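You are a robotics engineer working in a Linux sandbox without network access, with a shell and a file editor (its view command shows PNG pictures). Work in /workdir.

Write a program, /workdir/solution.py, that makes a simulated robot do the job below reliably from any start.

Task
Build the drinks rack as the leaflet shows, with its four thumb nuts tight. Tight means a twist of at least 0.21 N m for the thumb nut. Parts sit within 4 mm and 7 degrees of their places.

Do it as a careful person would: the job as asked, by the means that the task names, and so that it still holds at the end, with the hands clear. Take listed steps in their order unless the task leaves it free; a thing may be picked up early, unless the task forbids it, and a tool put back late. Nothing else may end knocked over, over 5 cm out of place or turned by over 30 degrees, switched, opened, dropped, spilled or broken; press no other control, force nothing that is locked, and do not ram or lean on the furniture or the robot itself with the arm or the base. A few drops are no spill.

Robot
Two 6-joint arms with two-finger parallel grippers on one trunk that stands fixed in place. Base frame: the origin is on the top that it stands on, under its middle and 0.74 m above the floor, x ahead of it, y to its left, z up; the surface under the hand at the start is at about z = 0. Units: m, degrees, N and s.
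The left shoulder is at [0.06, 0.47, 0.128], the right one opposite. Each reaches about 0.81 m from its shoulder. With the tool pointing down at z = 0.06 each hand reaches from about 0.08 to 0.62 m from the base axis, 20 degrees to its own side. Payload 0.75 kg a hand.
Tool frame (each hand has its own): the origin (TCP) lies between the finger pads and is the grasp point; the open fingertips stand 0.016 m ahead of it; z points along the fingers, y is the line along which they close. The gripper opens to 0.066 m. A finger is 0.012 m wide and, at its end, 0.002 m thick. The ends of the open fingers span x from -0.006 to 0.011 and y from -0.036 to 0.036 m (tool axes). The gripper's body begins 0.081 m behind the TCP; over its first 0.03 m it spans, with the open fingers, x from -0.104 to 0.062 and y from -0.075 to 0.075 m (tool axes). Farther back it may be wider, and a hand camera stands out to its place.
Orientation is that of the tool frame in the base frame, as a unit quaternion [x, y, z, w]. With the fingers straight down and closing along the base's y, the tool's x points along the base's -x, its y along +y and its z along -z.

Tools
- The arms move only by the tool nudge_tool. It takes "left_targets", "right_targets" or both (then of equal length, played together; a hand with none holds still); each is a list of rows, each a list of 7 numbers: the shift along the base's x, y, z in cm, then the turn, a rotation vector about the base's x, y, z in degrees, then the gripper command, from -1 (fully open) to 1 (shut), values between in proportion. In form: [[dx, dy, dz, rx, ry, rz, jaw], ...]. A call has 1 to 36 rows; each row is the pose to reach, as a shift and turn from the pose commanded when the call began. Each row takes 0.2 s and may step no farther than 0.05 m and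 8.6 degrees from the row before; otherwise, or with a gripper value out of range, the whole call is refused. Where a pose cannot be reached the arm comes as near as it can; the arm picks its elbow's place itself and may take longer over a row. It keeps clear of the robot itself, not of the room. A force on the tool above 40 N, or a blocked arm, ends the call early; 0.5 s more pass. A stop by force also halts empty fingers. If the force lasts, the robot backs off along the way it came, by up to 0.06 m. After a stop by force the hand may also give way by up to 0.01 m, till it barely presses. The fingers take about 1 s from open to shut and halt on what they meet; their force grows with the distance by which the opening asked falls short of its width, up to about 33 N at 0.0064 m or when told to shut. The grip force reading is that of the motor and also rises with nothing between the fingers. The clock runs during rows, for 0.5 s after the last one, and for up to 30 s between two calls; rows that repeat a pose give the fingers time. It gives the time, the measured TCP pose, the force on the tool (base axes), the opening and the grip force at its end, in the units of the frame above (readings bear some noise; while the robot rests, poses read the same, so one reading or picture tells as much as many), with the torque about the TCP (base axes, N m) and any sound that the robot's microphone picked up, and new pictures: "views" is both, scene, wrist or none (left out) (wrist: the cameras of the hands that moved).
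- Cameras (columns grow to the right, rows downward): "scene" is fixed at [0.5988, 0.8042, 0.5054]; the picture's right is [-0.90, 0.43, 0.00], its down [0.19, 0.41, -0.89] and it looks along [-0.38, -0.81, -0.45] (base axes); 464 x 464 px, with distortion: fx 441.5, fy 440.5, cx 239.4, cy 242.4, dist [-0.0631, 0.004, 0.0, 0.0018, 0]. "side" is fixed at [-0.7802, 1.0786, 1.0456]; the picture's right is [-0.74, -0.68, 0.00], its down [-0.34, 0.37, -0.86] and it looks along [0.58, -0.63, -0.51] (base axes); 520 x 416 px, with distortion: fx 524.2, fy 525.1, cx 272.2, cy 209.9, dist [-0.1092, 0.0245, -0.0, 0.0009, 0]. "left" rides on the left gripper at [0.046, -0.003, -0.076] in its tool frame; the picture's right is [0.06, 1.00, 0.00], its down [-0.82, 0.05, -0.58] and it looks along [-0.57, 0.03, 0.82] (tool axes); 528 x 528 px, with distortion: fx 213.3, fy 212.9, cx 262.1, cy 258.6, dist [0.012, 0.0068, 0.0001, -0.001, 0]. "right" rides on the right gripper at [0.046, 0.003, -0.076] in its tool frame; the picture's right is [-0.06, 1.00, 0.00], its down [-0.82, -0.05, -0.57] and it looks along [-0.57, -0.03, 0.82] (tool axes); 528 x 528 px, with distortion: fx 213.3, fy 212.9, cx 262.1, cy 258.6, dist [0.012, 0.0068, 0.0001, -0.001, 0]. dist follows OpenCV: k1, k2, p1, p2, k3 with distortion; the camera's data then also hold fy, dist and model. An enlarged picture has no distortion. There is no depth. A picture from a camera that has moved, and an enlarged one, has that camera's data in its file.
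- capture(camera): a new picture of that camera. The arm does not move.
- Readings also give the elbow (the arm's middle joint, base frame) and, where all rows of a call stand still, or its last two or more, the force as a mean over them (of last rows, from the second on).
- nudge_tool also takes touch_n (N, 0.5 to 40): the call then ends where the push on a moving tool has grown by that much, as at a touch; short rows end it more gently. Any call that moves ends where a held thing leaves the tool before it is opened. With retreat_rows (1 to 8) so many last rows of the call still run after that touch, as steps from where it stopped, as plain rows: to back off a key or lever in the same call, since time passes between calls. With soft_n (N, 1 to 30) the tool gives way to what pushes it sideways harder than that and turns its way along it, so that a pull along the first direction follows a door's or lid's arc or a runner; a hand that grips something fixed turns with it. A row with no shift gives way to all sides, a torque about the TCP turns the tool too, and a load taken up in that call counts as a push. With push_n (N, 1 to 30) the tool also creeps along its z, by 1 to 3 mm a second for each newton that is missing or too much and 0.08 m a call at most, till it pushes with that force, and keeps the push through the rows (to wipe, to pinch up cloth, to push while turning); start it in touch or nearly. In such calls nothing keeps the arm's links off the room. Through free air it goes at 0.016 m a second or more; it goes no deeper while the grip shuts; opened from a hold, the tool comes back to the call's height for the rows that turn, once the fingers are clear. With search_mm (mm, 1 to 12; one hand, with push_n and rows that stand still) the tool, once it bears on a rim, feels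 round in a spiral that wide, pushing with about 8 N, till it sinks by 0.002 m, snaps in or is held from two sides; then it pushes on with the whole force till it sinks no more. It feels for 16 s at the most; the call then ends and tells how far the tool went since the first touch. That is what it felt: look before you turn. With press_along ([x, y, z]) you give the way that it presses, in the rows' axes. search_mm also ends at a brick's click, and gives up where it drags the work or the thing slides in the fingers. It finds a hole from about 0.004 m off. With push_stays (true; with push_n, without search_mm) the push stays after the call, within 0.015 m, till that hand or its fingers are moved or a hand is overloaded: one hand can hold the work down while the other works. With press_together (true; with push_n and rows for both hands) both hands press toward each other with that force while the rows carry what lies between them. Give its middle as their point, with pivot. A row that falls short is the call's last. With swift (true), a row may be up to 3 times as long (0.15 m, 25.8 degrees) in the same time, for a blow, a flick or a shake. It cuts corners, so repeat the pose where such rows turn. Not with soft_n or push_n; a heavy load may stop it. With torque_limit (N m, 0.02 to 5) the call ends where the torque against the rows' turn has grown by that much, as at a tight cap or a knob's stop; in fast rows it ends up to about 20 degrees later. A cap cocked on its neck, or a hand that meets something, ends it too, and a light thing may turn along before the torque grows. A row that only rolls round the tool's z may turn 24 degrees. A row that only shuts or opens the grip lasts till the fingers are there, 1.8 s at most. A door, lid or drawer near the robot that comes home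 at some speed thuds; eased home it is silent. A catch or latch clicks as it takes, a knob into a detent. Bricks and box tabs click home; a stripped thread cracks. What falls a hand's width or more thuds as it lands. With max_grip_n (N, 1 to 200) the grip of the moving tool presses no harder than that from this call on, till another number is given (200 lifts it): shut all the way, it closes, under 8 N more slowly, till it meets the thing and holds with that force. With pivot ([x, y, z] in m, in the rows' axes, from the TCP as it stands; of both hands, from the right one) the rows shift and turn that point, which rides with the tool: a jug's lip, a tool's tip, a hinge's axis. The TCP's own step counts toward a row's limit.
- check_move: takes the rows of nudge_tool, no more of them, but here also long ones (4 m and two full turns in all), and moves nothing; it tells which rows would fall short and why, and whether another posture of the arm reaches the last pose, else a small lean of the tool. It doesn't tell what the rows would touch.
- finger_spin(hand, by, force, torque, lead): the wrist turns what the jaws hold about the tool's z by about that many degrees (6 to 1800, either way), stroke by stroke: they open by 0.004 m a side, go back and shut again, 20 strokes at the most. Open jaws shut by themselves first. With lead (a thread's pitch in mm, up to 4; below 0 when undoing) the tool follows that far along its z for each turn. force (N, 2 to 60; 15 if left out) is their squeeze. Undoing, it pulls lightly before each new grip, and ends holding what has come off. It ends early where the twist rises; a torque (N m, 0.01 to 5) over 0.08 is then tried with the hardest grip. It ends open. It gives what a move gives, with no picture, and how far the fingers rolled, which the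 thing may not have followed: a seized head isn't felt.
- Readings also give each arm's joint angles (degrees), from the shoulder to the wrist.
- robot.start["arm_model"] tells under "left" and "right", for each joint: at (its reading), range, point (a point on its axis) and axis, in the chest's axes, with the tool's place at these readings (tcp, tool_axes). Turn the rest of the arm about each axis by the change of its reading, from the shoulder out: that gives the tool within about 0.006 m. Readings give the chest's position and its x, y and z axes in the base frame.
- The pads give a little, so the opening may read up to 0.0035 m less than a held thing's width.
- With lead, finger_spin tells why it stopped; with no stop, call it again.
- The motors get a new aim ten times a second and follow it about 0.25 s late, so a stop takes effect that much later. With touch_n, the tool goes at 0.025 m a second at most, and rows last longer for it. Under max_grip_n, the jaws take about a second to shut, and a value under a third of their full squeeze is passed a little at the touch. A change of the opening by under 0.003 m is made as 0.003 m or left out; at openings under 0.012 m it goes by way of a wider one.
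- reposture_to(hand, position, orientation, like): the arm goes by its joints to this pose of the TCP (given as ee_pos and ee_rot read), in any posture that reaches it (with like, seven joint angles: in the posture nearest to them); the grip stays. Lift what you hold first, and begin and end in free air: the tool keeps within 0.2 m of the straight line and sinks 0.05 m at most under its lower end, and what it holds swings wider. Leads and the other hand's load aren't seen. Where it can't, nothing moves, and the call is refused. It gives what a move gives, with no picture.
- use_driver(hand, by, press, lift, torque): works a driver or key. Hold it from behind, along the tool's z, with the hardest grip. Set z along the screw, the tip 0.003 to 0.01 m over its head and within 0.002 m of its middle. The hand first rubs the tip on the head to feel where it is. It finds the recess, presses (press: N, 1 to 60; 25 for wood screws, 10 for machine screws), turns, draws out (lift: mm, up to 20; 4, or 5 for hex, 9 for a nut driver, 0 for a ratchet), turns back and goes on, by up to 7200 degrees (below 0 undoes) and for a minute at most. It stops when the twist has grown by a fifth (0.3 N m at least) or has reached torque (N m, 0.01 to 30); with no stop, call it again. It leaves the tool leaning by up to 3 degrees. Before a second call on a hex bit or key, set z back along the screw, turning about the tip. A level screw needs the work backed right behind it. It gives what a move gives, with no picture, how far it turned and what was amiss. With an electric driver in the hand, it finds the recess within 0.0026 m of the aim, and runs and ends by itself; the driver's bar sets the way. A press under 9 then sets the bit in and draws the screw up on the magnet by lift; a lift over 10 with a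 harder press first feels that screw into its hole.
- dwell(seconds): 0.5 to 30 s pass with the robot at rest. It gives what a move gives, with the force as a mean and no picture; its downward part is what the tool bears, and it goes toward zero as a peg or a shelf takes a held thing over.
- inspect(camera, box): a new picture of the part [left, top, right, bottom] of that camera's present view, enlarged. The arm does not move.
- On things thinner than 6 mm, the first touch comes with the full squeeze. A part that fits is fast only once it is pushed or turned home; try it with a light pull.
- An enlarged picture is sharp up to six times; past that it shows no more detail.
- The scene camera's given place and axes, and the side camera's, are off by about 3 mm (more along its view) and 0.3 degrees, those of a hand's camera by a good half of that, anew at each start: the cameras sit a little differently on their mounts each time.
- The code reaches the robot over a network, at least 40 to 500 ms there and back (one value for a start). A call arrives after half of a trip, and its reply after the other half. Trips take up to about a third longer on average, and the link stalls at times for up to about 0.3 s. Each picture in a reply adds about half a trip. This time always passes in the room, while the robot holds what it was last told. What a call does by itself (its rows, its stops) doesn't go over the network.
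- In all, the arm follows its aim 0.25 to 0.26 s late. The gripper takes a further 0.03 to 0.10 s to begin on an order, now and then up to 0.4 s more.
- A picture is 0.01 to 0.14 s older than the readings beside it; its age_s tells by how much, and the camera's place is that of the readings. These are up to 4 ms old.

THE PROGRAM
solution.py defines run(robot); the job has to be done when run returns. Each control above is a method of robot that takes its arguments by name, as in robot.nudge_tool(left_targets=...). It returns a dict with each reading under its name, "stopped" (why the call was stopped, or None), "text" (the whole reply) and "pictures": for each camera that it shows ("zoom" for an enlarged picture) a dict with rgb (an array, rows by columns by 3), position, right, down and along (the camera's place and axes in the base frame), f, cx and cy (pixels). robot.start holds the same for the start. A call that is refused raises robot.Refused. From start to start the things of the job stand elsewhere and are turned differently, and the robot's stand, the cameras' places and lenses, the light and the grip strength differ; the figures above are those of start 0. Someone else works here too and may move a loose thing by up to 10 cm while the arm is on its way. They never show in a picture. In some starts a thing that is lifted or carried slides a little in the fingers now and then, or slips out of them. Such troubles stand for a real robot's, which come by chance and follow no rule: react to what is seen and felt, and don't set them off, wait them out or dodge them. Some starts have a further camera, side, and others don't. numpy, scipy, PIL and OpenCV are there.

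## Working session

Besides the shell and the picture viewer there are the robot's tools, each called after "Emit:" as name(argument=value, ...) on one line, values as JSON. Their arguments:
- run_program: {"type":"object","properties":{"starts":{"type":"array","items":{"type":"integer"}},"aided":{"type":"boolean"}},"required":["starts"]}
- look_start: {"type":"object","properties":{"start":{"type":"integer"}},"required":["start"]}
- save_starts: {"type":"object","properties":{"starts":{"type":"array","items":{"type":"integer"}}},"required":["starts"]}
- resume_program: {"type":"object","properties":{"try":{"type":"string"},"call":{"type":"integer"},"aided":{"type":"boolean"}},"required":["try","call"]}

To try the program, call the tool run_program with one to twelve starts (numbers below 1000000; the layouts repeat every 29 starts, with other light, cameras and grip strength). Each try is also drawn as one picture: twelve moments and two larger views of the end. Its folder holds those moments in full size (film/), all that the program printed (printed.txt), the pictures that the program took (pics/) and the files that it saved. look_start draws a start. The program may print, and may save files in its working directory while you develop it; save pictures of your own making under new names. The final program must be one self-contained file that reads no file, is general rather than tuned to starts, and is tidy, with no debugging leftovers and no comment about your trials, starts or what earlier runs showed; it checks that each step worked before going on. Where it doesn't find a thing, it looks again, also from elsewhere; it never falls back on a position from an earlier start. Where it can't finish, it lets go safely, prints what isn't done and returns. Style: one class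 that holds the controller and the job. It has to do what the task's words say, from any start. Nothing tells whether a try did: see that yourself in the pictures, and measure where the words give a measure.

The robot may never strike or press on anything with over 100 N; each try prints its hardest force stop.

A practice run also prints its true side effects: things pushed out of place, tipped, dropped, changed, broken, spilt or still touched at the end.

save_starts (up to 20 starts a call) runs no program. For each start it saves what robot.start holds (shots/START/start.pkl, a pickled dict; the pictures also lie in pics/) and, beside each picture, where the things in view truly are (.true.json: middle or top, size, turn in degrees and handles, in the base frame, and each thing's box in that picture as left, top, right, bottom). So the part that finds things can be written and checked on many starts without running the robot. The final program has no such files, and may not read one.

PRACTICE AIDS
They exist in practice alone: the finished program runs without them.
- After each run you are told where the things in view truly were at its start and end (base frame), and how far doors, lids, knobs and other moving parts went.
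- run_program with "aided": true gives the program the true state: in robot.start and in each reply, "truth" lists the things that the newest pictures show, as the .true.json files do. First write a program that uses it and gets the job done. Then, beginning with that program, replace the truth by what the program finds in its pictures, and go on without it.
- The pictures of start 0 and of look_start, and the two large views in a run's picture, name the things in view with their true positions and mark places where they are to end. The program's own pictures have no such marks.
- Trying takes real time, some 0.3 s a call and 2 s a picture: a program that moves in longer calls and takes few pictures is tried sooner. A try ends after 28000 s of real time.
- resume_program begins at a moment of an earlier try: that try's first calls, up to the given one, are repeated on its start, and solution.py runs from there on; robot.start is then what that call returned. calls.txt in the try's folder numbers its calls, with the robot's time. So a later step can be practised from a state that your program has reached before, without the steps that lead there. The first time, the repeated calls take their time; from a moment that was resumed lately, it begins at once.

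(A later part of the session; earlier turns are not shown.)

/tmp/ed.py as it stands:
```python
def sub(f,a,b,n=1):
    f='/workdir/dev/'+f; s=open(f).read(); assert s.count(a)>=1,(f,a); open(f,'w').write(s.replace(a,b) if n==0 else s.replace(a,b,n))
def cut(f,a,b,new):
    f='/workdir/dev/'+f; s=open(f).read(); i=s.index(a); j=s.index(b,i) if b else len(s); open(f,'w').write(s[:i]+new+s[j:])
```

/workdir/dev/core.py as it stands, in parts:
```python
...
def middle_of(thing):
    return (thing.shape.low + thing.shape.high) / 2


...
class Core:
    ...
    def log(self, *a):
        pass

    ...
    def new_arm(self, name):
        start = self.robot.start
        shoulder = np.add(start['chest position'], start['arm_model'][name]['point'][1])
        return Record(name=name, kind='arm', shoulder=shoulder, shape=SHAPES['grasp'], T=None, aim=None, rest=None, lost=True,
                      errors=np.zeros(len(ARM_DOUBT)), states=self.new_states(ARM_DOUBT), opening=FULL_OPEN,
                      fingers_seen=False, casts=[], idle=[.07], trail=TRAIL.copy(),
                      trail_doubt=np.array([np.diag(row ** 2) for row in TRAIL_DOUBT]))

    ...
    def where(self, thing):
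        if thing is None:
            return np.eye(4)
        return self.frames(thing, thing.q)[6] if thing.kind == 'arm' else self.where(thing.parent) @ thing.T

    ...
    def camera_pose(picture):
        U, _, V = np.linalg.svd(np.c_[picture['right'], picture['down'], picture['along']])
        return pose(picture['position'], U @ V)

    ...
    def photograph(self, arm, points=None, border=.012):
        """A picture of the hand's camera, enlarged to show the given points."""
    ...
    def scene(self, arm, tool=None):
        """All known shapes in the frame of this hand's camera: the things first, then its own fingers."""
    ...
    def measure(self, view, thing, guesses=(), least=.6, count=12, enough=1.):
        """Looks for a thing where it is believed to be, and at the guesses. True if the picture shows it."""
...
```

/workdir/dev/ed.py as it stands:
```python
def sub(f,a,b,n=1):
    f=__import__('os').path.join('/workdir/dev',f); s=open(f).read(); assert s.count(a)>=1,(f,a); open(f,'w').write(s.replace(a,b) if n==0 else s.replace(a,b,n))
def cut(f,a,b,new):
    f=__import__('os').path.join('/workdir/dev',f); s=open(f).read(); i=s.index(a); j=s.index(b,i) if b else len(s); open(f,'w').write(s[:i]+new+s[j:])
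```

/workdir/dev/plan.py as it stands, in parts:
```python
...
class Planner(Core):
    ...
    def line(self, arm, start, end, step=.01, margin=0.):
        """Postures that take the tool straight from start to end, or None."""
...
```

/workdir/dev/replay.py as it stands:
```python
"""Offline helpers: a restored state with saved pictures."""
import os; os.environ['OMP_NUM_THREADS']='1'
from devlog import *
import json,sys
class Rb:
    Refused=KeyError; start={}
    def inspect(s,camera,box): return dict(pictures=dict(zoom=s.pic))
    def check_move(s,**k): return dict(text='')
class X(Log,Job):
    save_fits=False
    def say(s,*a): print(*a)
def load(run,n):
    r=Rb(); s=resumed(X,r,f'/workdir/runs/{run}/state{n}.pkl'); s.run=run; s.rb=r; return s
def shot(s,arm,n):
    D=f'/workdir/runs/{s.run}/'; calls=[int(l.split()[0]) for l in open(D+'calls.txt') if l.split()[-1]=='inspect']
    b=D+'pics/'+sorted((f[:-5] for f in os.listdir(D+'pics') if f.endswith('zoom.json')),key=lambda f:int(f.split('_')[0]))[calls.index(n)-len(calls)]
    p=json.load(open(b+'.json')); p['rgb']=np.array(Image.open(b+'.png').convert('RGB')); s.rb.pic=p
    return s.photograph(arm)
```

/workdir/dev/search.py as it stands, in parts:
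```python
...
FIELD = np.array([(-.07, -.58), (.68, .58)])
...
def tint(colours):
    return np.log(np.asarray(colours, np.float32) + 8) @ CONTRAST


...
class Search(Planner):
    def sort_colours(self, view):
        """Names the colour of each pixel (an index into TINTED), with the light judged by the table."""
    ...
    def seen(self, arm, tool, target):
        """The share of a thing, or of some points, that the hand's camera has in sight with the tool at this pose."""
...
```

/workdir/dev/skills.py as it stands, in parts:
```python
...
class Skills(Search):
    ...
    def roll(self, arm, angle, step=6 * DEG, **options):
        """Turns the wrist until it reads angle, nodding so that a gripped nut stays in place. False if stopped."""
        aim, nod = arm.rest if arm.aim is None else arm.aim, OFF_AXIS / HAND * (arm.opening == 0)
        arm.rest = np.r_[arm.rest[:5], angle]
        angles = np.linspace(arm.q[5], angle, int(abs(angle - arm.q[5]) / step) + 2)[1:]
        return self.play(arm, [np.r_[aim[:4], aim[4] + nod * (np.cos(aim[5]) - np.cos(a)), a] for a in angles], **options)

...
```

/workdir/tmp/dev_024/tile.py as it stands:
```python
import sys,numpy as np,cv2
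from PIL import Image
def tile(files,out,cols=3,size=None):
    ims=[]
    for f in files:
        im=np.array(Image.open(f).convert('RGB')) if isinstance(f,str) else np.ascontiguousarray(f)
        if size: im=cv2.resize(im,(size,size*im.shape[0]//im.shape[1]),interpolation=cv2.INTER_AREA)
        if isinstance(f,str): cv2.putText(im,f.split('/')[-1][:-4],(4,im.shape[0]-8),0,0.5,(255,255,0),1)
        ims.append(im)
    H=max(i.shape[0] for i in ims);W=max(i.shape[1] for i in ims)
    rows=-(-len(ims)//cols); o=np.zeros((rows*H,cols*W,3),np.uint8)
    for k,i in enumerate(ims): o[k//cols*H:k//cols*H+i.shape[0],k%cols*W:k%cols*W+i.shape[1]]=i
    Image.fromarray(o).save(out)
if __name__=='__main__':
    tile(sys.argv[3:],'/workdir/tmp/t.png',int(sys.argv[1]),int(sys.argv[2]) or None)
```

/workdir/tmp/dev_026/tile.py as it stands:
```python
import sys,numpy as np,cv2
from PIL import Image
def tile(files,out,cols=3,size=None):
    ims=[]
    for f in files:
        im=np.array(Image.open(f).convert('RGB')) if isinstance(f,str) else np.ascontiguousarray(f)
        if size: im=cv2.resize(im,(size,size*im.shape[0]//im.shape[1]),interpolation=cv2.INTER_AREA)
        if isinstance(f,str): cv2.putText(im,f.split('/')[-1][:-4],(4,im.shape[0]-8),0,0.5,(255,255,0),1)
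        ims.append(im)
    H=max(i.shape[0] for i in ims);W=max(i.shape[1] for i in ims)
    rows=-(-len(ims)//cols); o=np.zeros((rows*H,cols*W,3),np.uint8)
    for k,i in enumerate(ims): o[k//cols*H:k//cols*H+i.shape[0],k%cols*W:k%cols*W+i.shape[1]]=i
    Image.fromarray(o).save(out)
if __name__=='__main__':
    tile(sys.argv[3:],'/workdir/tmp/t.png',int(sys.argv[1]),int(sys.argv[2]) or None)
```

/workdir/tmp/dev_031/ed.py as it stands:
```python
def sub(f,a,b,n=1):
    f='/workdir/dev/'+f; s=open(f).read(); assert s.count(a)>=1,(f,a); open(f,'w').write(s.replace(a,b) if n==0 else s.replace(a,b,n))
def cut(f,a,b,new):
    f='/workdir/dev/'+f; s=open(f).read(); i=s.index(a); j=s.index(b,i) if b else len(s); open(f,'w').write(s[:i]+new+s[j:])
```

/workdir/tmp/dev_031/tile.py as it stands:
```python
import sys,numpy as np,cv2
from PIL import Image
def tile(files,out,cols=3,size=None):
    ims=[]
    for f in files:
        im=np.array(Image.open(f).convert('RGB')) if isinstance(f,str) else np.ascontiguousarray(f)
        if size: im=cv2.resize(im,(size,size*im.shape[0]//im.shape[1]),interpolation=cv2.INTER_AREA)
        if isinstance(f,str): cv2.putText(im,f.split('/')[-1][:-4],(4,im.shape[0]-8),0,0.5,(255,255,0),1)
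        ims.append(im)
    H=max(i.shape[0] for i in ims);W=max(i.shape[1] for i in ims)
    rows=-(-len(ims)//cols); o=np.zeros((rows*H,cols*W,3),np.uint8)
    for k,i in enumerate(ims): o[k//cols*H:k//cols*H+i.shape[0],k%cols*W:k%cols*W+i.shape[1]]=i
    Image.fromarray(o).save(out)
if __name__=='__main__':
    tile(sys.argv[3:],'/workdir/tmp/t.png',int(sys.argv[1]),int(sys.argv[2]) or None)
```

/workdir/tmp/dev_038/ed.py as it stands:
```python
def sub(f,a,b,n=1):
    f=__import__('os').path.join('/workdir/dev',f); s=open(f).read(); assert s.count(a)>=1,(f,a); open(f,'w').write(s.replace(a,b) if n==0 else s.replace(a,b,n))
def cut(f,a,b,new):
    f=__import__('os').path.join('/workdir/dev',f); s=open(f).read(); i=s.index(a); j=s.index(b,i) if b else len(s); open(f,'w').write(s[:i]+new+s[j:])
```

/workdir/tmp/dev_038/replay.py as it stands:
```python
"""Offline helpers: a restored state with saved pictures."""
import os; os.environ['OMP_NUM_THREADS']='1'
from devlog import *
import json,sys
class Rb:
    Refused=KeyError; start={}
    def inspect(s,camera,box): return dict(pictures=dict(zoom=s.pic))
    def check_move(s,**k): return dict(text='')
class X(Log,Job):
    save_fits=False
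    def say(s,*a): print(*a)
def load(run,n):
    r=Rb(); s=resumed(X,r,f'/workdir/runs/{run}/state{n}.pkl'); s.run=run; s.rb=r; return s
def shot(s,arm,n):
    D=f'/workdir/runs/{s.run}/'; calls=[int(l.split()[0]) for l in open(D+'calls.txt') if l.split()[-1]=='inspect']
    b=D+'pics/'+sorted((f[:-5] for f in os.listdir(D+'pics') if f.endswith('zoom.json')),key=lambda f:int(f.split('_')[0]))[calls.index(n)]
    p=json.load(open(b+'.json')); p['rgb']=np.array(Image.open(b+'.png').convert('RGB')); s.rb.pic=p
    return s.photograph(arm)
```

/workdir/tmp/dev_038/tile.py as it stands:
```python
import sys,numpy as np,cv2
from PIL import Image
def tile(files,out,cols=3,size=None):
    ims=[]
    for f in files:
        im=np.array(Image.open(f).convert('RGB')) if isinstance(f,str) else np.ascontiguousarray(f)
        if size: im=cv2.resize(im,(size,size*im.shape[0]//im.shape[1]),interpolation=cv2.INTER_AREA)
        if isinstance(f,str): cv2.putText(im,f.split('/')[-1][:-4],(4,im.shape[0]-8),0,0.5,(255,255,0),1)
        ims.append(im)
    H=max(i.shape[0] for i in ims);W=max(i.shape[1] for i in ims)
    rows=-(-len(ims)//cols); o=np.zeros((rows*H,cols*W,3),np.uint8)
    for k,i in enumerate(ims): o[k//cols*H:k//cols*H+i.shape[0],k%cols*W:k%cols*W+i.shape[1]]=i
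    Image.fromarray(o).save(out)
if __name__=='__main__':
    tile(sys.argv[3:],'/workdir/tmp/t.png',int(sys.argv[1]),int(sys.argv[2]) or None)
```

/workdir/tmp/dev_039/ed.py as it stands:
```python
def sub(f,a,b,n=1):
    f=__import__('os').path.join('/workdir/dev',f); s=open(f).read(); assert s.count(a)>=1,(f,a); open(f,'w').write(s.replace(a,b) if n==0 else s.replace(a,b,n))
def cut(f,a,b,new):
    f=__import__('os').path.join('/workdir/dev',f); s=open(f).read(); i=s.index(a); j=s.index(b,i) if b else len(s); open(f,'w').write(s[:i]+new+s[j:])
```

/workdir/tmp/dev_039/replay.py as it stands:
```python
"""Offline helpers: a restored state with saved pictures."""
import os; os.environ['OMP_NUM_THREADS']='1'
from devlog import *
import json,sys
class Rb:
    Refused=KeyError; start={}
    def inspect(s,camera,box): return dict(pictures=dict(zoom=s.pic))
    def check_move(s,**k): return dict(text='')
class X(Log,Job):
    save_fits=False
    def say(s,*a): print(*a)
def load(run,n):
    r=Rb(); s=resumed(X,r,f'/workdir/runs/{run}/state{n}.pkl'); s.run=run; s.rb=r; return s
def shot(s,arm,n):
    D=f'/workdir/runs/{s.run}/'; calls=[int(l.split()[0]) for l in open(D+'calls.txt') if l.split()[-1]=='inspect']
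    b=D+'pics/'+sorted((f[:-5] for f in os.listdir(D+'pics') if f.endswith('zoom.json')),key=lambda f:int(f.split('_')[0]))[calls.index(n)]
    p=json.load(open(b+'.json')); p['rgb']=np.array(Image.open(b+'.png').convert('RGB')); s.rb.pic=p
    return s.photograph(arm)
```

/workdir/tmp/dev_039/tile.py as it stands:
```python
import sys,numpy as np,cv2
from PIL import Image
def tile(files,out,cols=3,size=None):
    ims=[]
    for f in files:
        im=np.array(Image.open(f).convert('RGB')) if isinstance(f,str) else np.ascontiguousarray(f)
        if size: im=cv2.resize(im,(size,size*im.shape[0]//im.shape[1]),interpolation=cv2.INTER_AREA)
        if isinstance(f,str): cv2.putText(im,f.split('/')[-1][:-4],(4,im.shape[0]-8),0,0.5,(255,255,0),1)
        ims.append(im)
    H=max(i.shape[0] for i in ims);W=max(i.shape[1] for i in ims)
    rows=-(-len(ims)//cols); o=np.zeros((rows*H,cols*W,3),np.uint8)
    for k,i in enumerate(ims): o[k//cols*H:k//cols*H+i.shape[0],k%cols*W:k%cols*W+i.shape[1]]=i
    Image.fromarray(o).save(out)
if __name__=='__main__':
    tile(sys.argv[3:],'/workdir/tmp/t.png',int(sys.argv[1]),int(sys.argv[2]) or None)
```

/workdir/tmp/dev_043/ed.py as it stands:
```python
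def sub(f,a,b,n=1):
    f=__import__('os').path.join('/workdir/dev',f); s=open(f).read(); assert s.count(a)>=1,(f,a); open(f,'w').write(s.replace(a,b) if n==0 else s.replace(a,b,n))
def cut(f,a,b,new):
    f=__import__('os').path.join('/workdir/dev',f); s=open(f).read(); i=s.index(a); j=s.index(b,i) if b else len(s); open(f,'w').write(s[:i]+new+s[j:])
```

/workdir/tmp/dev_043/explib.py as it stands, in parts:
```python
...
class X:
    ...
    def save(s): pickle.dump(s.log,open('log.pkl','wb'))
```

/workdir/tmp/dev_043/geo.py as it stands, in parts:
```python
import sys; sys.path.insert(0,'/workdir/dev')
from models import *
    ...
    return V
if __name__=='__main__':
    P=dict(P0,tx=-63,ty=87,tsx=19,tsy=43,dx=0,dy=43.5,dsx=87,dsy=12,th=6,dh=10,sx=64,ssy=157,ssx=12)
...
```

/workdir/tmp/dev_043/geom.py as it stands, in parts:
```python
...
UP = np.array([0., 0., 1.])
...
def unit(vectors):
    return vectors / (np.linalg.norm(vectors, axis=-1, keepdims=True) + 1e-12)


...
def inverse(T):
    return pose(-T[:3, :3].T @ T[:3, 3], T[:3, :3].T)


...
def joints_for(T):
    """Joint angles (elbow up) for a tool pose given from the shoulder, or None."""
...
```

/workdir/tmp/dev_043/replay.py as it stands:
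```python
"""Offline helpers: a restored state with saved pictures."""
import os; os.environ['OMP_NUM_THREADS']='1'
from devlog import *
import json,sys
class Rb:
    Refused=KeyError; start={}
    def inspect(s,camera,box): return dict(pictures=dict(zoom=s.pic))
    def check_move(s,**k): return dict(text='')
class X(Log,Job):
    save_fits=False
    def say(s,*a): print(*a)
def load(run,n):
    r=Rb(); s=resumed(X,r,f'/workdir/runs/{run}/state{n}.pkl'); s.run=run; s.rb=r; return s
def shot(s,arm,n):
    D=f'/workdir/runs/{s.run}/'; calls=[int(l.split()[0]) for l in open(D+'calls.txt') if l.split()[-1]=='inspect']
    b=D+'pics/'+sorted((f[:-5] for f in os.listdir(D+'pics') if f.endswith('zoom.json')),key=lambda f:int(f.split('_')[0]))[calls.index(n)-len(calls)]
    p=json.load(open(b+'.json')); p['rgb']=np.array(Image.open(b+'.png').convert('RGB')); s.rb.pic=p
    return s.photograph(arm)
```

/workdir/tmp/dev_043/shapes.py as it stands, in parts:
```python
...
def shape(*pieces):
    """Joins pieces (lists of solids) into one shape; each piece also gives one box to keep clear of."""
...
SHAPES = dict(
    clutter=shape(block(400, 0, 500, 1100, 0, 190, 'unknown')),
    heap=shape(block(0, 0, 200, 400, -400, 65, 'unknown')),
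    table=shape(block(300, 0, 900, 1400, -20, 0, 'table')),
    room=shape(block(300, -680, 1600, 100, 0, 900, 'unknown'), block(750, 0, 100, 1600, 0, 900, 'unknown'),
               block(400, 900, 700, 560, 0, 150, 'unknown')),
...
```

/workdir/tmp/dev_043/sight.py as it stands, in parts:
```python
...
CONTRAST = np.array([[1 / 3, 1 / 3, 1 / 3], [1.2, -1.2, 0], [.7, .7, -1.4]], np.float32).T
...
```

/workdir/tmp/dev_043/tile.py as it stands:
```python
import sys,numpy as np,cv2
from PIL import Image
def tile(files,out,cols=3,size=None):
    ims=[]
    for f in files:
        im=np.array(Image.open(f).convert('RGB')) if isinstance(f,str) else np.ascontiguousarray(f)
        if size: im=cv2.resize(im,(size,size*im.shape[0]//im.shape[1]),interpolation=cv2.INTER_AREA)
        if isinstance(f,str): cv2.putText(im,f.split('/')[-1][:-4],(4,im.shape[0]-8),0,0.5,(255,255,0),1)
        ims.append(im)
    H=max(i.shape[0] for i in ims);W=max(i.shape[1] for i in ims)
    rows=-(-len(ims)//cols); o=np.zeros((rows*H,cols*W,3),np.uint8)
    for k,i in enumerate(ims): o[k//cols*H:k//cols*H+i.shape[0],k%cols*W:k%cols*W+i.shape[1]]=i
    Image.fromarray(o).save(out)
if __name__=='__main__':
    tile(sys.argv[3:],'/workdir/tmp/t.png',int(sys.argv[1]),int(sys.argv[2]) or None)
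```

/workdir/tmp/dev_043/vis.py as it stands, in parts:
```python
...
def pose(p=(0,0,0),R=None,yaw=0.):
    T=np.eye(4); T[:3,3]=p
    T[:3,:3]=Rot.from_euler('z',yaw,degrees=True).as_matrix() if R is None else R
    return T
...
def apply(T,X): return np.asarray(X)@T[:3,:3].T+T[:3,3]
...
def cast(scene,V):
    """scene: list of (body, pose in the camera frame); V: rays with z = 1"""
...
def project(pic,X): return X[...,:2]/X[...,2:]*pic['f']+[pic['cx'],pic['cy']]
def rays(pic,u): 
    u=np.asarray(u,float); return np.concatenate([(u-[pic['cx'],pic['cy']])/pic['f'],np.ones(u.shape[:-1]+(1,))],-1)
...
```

View /workdir/tmp/t.png

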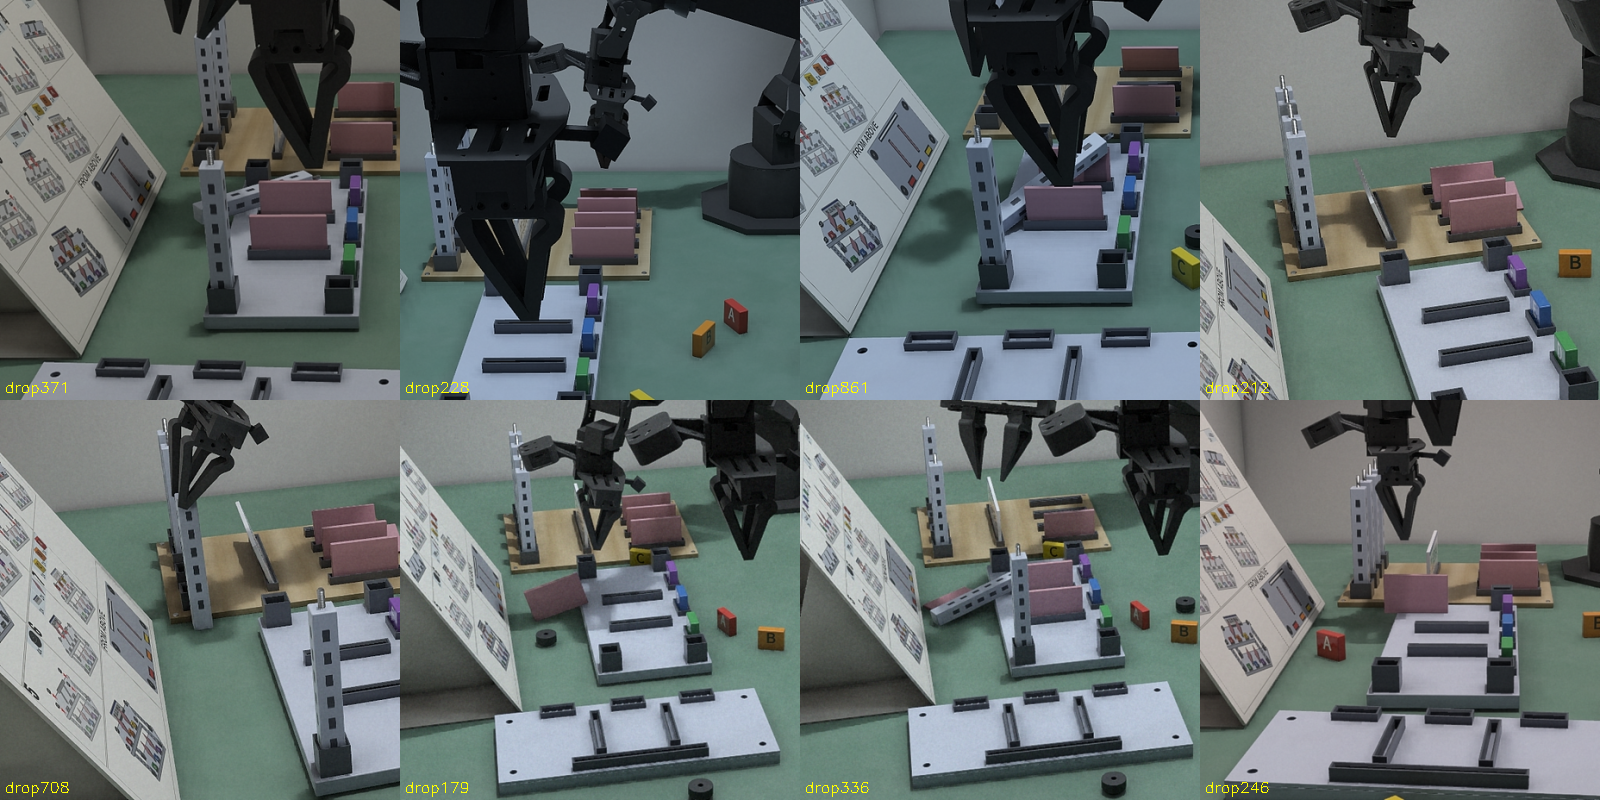

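```bash
cd /workdir; grep -l "left the tool" runs/*/out.txt runs/*/printed.txt 2>/dev/null | while read f; do echo -n "$f: "; grep -B400 "left the tool" $f | grep -E "PLAN|left the tool" | awk '/PLAN/{k=$4} /left the tool/{printf "%s@%s ",k,$1}'; echo; done; grep -h "left the tool" runs/044*/out.txt | head -3; for d in runs/0[2-4]*; do [ -f $d/out.txt ] && echo "$d $(grep -c gripped $d/out.txt) $(grep PLAN $d/out.txt | grep -c -E 'PLAN (divider|post|sign)')"; done | awk '{a+=$2;b+=$3} END{print a,b}'
```

```text
runs/023_start3/out.txt: @910.2 
runs/025_start1/out.txt: nut@851.2 
runs/025_start13/out.txt: nut@793.5 nut@1117.0 nut@1133.4 nut@1155.7 nut@1177.8 nut@1556.9 nut@1579.0 nut@1601.0 nut@1625.3 
runs/025_start4/out.txt: nut@545.3 
runs/025_start6/out.txt: deck@550.5 nut@989.3 nut@1015.7 nut@1042.4 nut@1106.3 nut@1133.7 
runs/025_start8/out.txt: nut@871.9 
runs/025_start9/out.txt: deck@501.1 
runs/026_start9/out.txt: deck@560.1 
runs/030_start0/out.txt: deck@549.8 nut@1495.8 
runs/044_start100/out.txt: blue@166.0 
runs/044_start104/out.txt: yellow@2335.9 
 166.0 #95   REPLY right stopped in row 6 (right hand): the held thing left the tool; the commanded pose is now the measured one []
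2335.9 #1238   REPLY right stopped in row 12 (right hand): the held thing left the tool; the commanded pose is now the measured one ['heard: thud']
599 236
```

```bash
cd /workdir; grep -n "sign" runs/044_start101/out.txt | head -12; f=$(grep " sign score" runs/044_start101/out.txt | awk '{print $3}' | sed 's/pic//' | uniq | awk 'NR==1||NR==2||NR==3||NR==4||NR==6||NR==9{printf "runs/044_start101/fit%03d.jpg ",$1}'); python3 dev/tile.py 3 420 $f
```

```text
1023:1952.6 #1165 PLAN sign right right tilt 30 0.005 2.0 False [ 412.36 -339.44    7.98] [430.69 -14.39 172.24]
1025:1957.7 #1167   pic224 right sign score 0.96 n 248 surprise 0.4 [ 0.03 -0.07 -0.02 -0.08  0.06  0.08] 
1032:1981.8 #1179   pic226 left sign score 0.83 n 196 surprise 1.6 [-0.06  0.19  0.37 -0.98  0.17 -0.1 ] 
1034:1981.8 #1180   pic227 right sign score 0.78 n 74 surprise 3.0 [-0.15 -0.01  0.18  0.23  0.03  1.03] 
1040:1984.9 #1183   pic229 left sign score 0.81 n 200 surprise 1.4 [-0.01  0.17  0.3  -0.21 -0.01 -0.1 ] 
1042:1984.9 #1184   pic230 right sign score 0.83 n 77 surprise 1.2 [ 0.09 -0.04  0.02  0.01  0.08  0.18] 
1052:1996.6 #1195   pic232 left sign score 0.71 n 128 surprise 0.7 [ 0.02 -0.42  0.3   0.01 -0.04 -0.14] 
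1053:1996.6 #1195   pic232 left sign score 0.65 n 122 surprise 0.6 [-0.01  0.97  0.09  0.03 -0.04 -0.09] 
1054:1996.6 #1195   pic232 left sign score 0.65 n 123 surprise 2.2 [-0.39  7.95 -0.62  0.04 -0.03 -0.07] 
1055:1996.6 #1195   pic232 left sign score 0.48 n 130 surprise 1.0 [ 0.66 -3.65  0.38 -0.01  0.06  0.92] REJECT
1056:1996.6 #1195   pic232 left sign score 0.46 n 130 surprise 1.0 [ 0.26  3.26 -0.18 -0.    0.06  0.94] REJECT
1058:1996.6 #1196   pic233 right sign score 0.80 n 41 surprise 1.6 [ 0.1   0.02  0.09  0.07 -0.28  0.09] 
```

View /workdir/tmp/t.png

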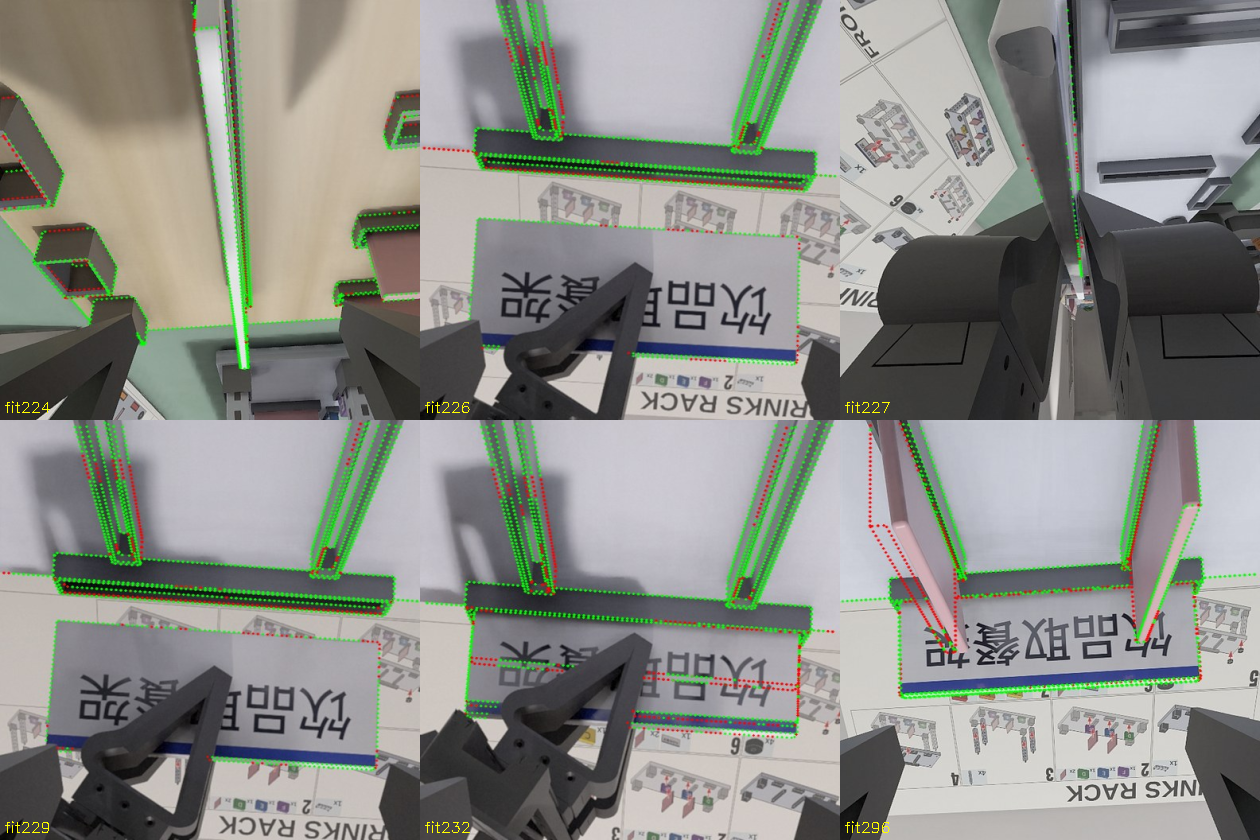

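```bash
cd /workdir; cp -r dev tmp/dev_045; cat > /tmp/hunt.py <<'EOF'
import sys; sys.path.insert(0,'/workdir/dev'); sys.path.insert(0,'/tmp')
from replay import *
import glob,time

@cache
def skin(kind):
    """Points spread over a shape: their places, normals and weights, and which of its colours they have."""
    form, rows = SHAPES[kind], []
    size = form.high - form.low
    for normal in np.r_[np.eye(3), -np.eye(3)]:
        count = int(1500 * size.min() / (size @ np.abs(normal)))
        eye = (form.low + form.high) / 2 + 3 * normal
        ways = form.low + np.outer(np.arange(count), (.8192, .671, .5497)) % 1 * size - eye
        depth, colour, _ = cast([(form, pose(-eye))], ways, normal)
        rows.append(np.c_[eye + ways * depth[:, None], np.tile(normal, (count, 1))][np.isfinite(depth)])
        rows[-1]=np.c_[rows[-1],colour[np.isfinite(depth)]]
    rows = np.concatenate(rows)
    dark = rows[:, 6:].max(1) < .7 * np.median(rows[:, 6:].max(1))
    groups = [group[np.linspace(0, len(group) - 1, min(len(group), 140)).astype(int)] for group in (rows[~dark], rows[dark]) if len(group)>20]
    shares = np.sqrt([1 - dark.mean(), dark.mean()])
    rows = np.concatenate(groups).astype(np.float32)
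    group = np.repeat(np.arange(len(groups)), [len(g) for g in groups])
    return Record(points=rows[:, :3] - np.float32((form.low + form.high) / 2), normals=rows[:, 3:6], group=group,
                  weights=np.float32(shares[group] / np.bincount(group)[group]), colours=[np.median(g[:, 6:], 0) for g in groups])

def misfit(tints, colours):
    off = tints - tint(colours)
    off[..., 0] -= np.clip(off[..., 0], -.45, .2)
    return 1 - np.exp(-(off ** 2) @ np.float32([10, 25, 25]))

def clues(self, view, thing):
    grid = np.dstack(np.meshgrid(*[np.arange(0, n, 2) for n in view.size]))
    ways = rays(view, grid)
    depth, colour, who = cast(self.scene(view.arm), ways.reshape(-1, 3), view.up)
    colour[np.isin(who, [k for k, t in enumerate(self.things) if t is self.leaflet])] = np.nan
    self.sort_colours(view)
    tints = (np.log(cv2.GaussianBlur(view.image, (0, 0), .7)) @ CONTRAST - np.median(view.arm.casts or [0], axis=0))[::2, ::2]
    colour = colour.reshape(tints.shape)
    odd = np.nan_to_num(np.min([misfit(tints, np.roll(colour, s, (0, 1))) for s in product((-1, 0, 1), repeat=2)], 0))
    maps = np.dstack([odd - misfit(tints, .9 * c) for c in skin(thing.kind).colours]).astype(np.float32)
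    depth = depth.reshape(odd.shape)
    camera=self.camera(view.arm)
    return Record(maps=maps, depth=depth, camera=camera, f=view.f / 2, centre=view.centre / 2, spots=apply(camera, ways * np.minimum(depth, 9)[..., None]))

def best_poses(self, thing, sights, tries=3):
    sk, half = skin(thing.kind), (thing.shape.high - thing.shape.low) / 2
    size = np.linalg.norm(half)
    seeds, chances = [], []
    for s in sights:
        good = cv2.blur(s.maps.max(2), (3, 3)).clip(0) ** 3 * ((s.spots[..., :2] > FIELD[0]) & (s.spots[..., :2] < FIELD[1])).all(2)
        seeds.append(np.c_[s.spots.reshape(-1, 3), unit(s.camera[:3, 3] - s.spots).reshape(-1, 3)]); chances.append(good.ravel())
    seeds, chances = np.concatenate(seeds), np.concatenate(chances) + 1e-12
    out=[]
    for _ in range(tries):
        N=6000
        pick = seeds[self.random.choice(len(seeds), N, p=chances / chances.sum())]
        flat = np.argmin(half)
        axes = (Rotation.from_rotvec(np.outer(self.random.uniform(0, 2 * np.pi, N), UP)) * Rotation.from_rotvec(self.random.normal(size=(N, 3)) * .3)
                * Rotation.create_group('O')[self.random.integers(24, size=N)]).as_matrix()
        places = pick[:, :3] + pick[:, 3:] * self.random.uniform(0, .01+.5*size, (N, 1)) - np.einsum('nij,nj->ni', axes, sk.points[self.random.integers(len(sk.points), size=N)])
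        for spread in .78 ** np.arange(14):
            places[:, 2] = np.maximum(places[:, 2], np.abs(axes[:, 2]) @ half)
            scores = 0
            for s in sights:
                to_camera = inverse(s.camera)
                R = np.float32(to_camera[:3, :3] @ axes).transpose(0, 2, 1)
                middle=apply(to_camera, places)
                points, normals = sk.points @ R + np.float32(middle)[:, None], sk.normals @ R
                z = points[..., 2].clip(.03)
                columns, rows = (np.clip(points[..., k] / z * np.float32(s.f) + np.float32(s.centre[k] + 1.5), 0, len(s.depth) + 1).astype(int) for k in (0, 1))
                maps = cv2.GaussianBlur(s.maps, (0, 0), .3 + spread * .06 * size * s.f / np.median(z[:,0])).reshape(s.maps.shape)
                shown = np.pad(s.depth, 1)[rows, columns] > z - .006
                area = np.maximum(-np.einsum('npi,npi->np', normals, points), 0) / z ** 3 * np.median(z[:,0]) ** 2
                scores = scores + (np.pad(maps, ((1, 1), (1, 1), (0, 0)))[rows, columns, sk.group] * shown * area) @ sk.weights / len(sights)
            best = np.argsort(-scores)[:60]
            T, score = pose(places[best[0]], axes[best[0]]) @ pose(-middle_of(thing)), scores[best[0]]
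            best = np.repeat(best, 20); amount = spread * self.random.uniform(0, 1, (len(best), 1))
            places = places[best] + self.random.normal(size=(len(best), 3)) * amount * .25 * size
            axes = Rotation.from_rotvec(self.random.normal(size=(len(best), 3)) * amount * .5).as_matrix() @ axes[best]
        out.append((score,T))
    return sorted(out,key=lambda e:-e[0])

def pics_after(run,n):
    D=f'/workdir/runs/{run}/'; calls=[int(l.split()[0]) for l in open(D+'calls.txt') if l.split()[-1]=='inspect']
    fs=sorted((f for f in os.listdir(D+'pics') if f.endswith('zoom.json')),key=lambda f:int(f.split('_')[0]))
    return [(c,D+'pics/'+f) for c,f in zip(calls[-len(fs):],fs[-len(calls):]) if c>n]
def look(s,f):
    p=json.load(open(f)); p['rgb']=np.array(Image.open(f[:-5]+'.png').convert('RGB')); s.rb.pic=p
    c=[(abs(q[3])+abs(q[0])+abs(p['position'][1]-a.shoulder[1])*3,a.name,a) for a in s.arms for q in [joints_for(pose(-a.shoulder)@s.camera_pose(p)@inverse(a.mount))] if q is not None]
    return s.photograph(min(c)[2])
def overlay(s,view,sight,thing,Ts):
    im=view.rgb.copy()
    for T,col in zip(Ts[::-1],[(0,0,255),(255,255,0),(255,0,0)][-len(Ts):]):
        e=project(view,apply(inverse(sight.camera)@T,thing.shape.edges))
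        for a,b in e: cv2.line(im,tuple(np.int32(a).tolist()),tuple(np.int32(b).tolist()),col,1)
    m=np.zeros(sight.maps.shape[:2]+(3,)); m[...,1]=sight.maps[...,0].clip(0); m[...,0]=sight.maps[...,-1].clip(0); m[...,2]=(-sight.maps[...,0]).clip(0)*.5
    return np.r_[im,cv2.resize(np.uint8(m*255),(528,528))]
if __name__=='__main__':
    ims=[]
    for spec in sys.argv[1:]:
        run,n,kind=spec.split(':'); s=load(run,int(n)); th=[t for t in s.everything if t.T is None and t.kind==kind][0]
        s.say=lambda *a:None
        vs=[]
        for c,f in pics_after(run,int(n)):
            if json.load(open(f))['f']>230: continue
            v=look(s,f)
            if s.seen(v.arm,s.where(v.arm),th.last[None,:3,3]*[1,1,0]+[0,0,.03])>0:
                for p in (s.base,s.tray): s.measure(v,p,count=100)
                vs.append((v,clues(s,v,th)))
            if len(vs)==3: break
        t=time.time(); r=best_poses(s,th,[b for a,b in vs]); print(spec,len(vs),round(time.time()-t,1),[(round(float(a),3),np.round(apply(T,middle_of(th))*1000),np.round(T[:3,2],2)) for a,T in r])
        ims+=[overlay(s,a,b,th,[T for _,T in r]) for a,b in vs[:2]]
    Image.fromarray(np.concatenate(ims,1)).resize((len(ims)*400,800)).save('/workdir/tmp/t.png')
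EOF
ls runs/045_start{10,8,4}/state*; python3 /tmp/hunt.py 045_start10:372:post 045_start8:862:post
```

```text
runs/045_start10/state128.pkl
runs/045_start10/state155.pkl
runs/045_start10/state169.pkl
runs/045_start10/state264.pkl
runs/045_start10/state305.pkl
runs/045_start10/state357.pkl
runs/045_start10/state372.pkl
runs/045_start10/state75.pkl
runs/045_start10/state91.pkl
runs/045_start10/state977.pkl
runs/045_start4/state172.pkl
runs/045_start4/state199.pkl
runs/045_start4/state213.pkl
runs/045_start4/state654.pkl
runs/045_start4/state690.pkl
runs/045_start4/state709.pkl
runs/045_start4/state760.pkl
runs/045_start4/state78.pkl
runs/045_start4/state96.pkl
runs/045_start8/state100.pkl
runs/045_start8/state1393.pkl
runs/045_start8/state184.pkl
runs/045_start8/state215.pkl
runs/045_start8/state229.pkl
runs/045_start8/state757.pkl
runs/045_start8/state798.pkl
runs/045_start8/state83.pkl
runs/045_start8/state847.pkl
runs/045_start8/state862.pkl
045_start10:372:post 3 2.5 [(0.044, array([371., 566., 129.]), array([-1.  ,  0.07, -0.04])), (0.037, array([345., -98.,  86.]), array([ 0.03, -0.48, -0.88])), (0.028, array([324., -69., 116.]), array([ 0.36, -0.04, -0.93]))]
045_start8:862:post 3 2.3 [(0.058, array([338.,  36., 137.]), array([ 0.56, -0.39, -0.73])), (0.029, array([331.,  44., 151.]), array([-0.63,  0.29,  0.72])), (0.021, array([309.,  45., 119.]), array([-0.16,  0.49,  0.86]))]
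```

View /workdir/tmp/t.png

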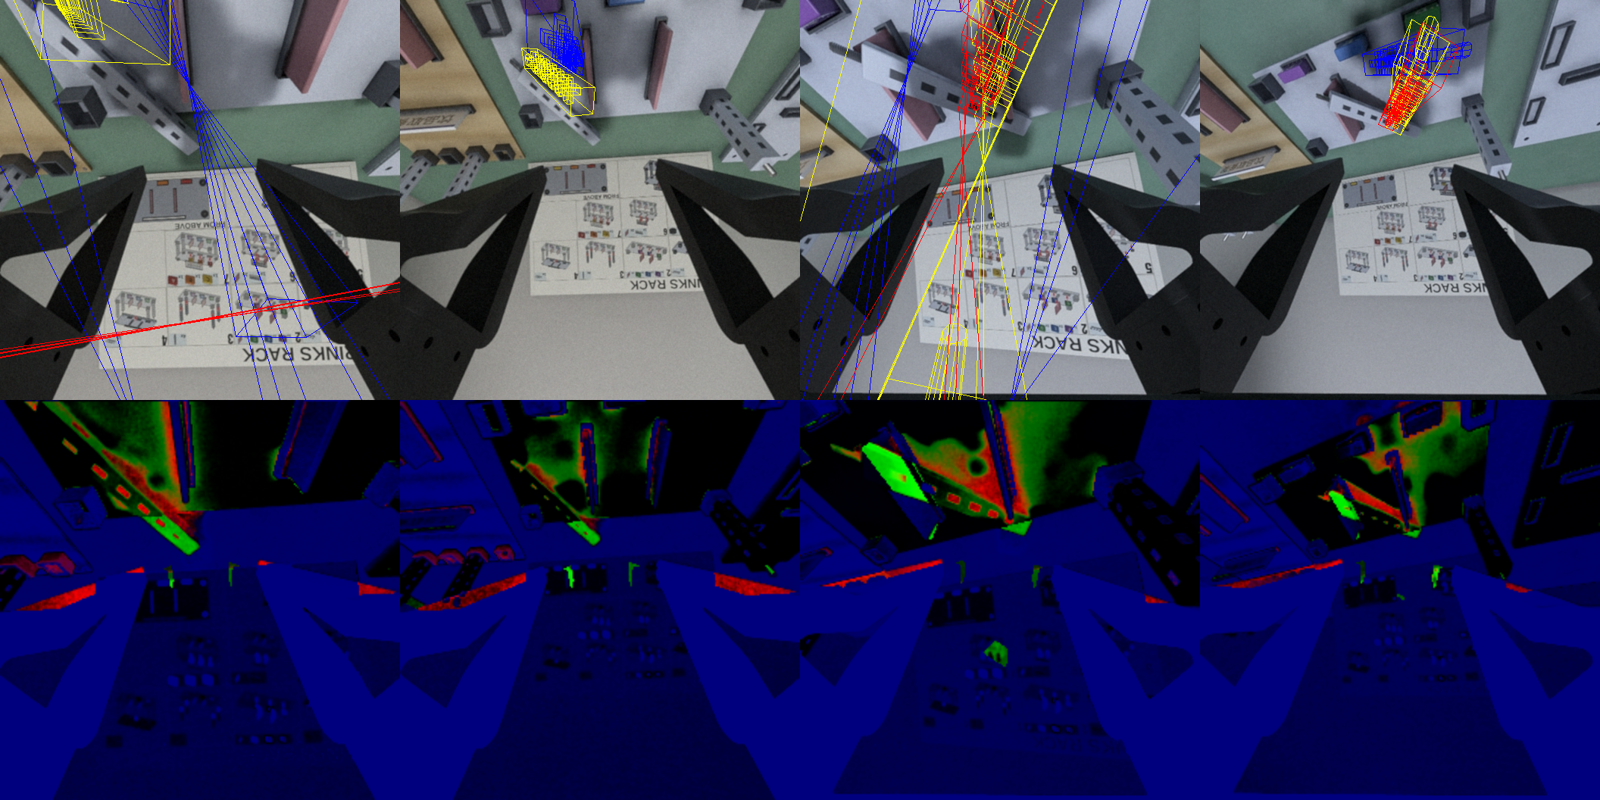

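```bash
cd /workdir; cat > /tmp/e2.py <<'EOF'
import sys; sys.path.insert(0,'/workdir/dev')
from ed import *
f='/tmp/hunt.py'
cut(f,"    dark = rows[:, 6:]","    rows = np.concatenate(groups)",'''    dark = rows[:, 6:].max(1) < 100
    groups = [group[np.linspace(0, len(group) - 1, min(len(group), 140)).astype(int)] for group in (rows[~dark], rows[dark]) if len(group)>20]
    shares = np.sqrt([1 - dark.mean(), dark.mean()])[::-1 if dark.all() else 1]
''')
cut(f,"def misfit","    depth = depth.reshape",'''def misfit(looks, expected):
    off = looks - expected
    off[..., 0] -= np.clip(off[..., 0], -1, .4)
    return 1 - np.exp(-(off ** 2) @ np.float32([10, 30, 30, 2.5]))

def with_spots(tints, width):
    light = np.nan_to_num(tints[..., 0], nan=4.5)
    return np.dstack([tints, np.clip((cv2.morphologyEx(light, cv2.MORPH_BLACKHAT, np.ones((width, width))) - .15) / .3, 0, 1)])

def clues(self, view, thing):
    grid = np.dstack(np.meshgrid(*[np.arange(0, n, 2) for n in view.size]))
    ways = rays(view, grid)
    depth, colour, who = cast(self.scene(view.arm), ways.reshape(-1, 3), view.up)
    colour[np.isin(who, [k for k, t in enumerate(self.things) if t is self.leaflet])] = np.nan
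    self.sort_colours(view)
    width = int((.04 if thing.kind == 'nut' else .011) * view.f / 4 / np.median(depth[:100*264].clip(0,.5))) * 2 + 3
    looks = with_spots(np.float32(np.log(cv2.GaussianBlur(view.image, (0, 0), .5)) @ CONTRAST - np.median(view.arm.casts or [0], axis=0))[::2, ::2], width)
    known = with_spots(tint(colour).reshape(len(looks), -1, 3), width)
    odd = np.nan_to_num(np.min([misfit(looks, np.roll(known, s, (0, 1))) for s in product((-1, 0, 1), repeat=2)], 0))
    maps = np.dstack([odd - misfit(looks, np.r_[tint(c), c.max() < 100]) for c in skin(thing.kind).colours]).astype(np.float32)
''')
sub(f,"np.maximum(-np.einsum('npi,npi->np', normals, points), 0) / z ** 3 * np.median(z[:,0]) ** 2","np.maximum(-np.einsum('npi,npi->np', normals, points), 0) / z * np.minimum(np.median(z[:,0]) / z, 1.2) ** 2")
sub(f,"            best = np.argsort(-scores)[:60]","""            scores -= np.maximum(places[:, 2] - np.abs(axes[:, 2]) @ half - floor - .03, 0)
            best = np.argsort(-scores)[:60]""")
sub(f,"        flat = np.argmin(half)\n","        floor = 0.018\n")
EOF
python3 /tmp/e2.py; python3 /tmp/hunt.py 045_start10:372:post 045_start8:862:post
```

```text
045_start10:372:post 3 2.7 [(0.035, array([415., -75.,  66.]), array([ 0.83,  0.24, -0.51])), (0.031, array([431., -67.,  73.]), array([-0.62,  0.11,  0.78])), (0.03, array([420., -64.,  73.]), array([ 0.76,  0.05, -0.64]))]
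045_start8:862:post 3 2.6 [(0.091, array([386., -19.,  48.]), array([-0.74, -0.61,  0.29])), (0.053, array([383., -71.,  38.]), array([ 0.88, -0.36, -0.32])), (0.037, array([345., -42.,  78.]), array([-0.48,  0.18,  0.86]))]
```

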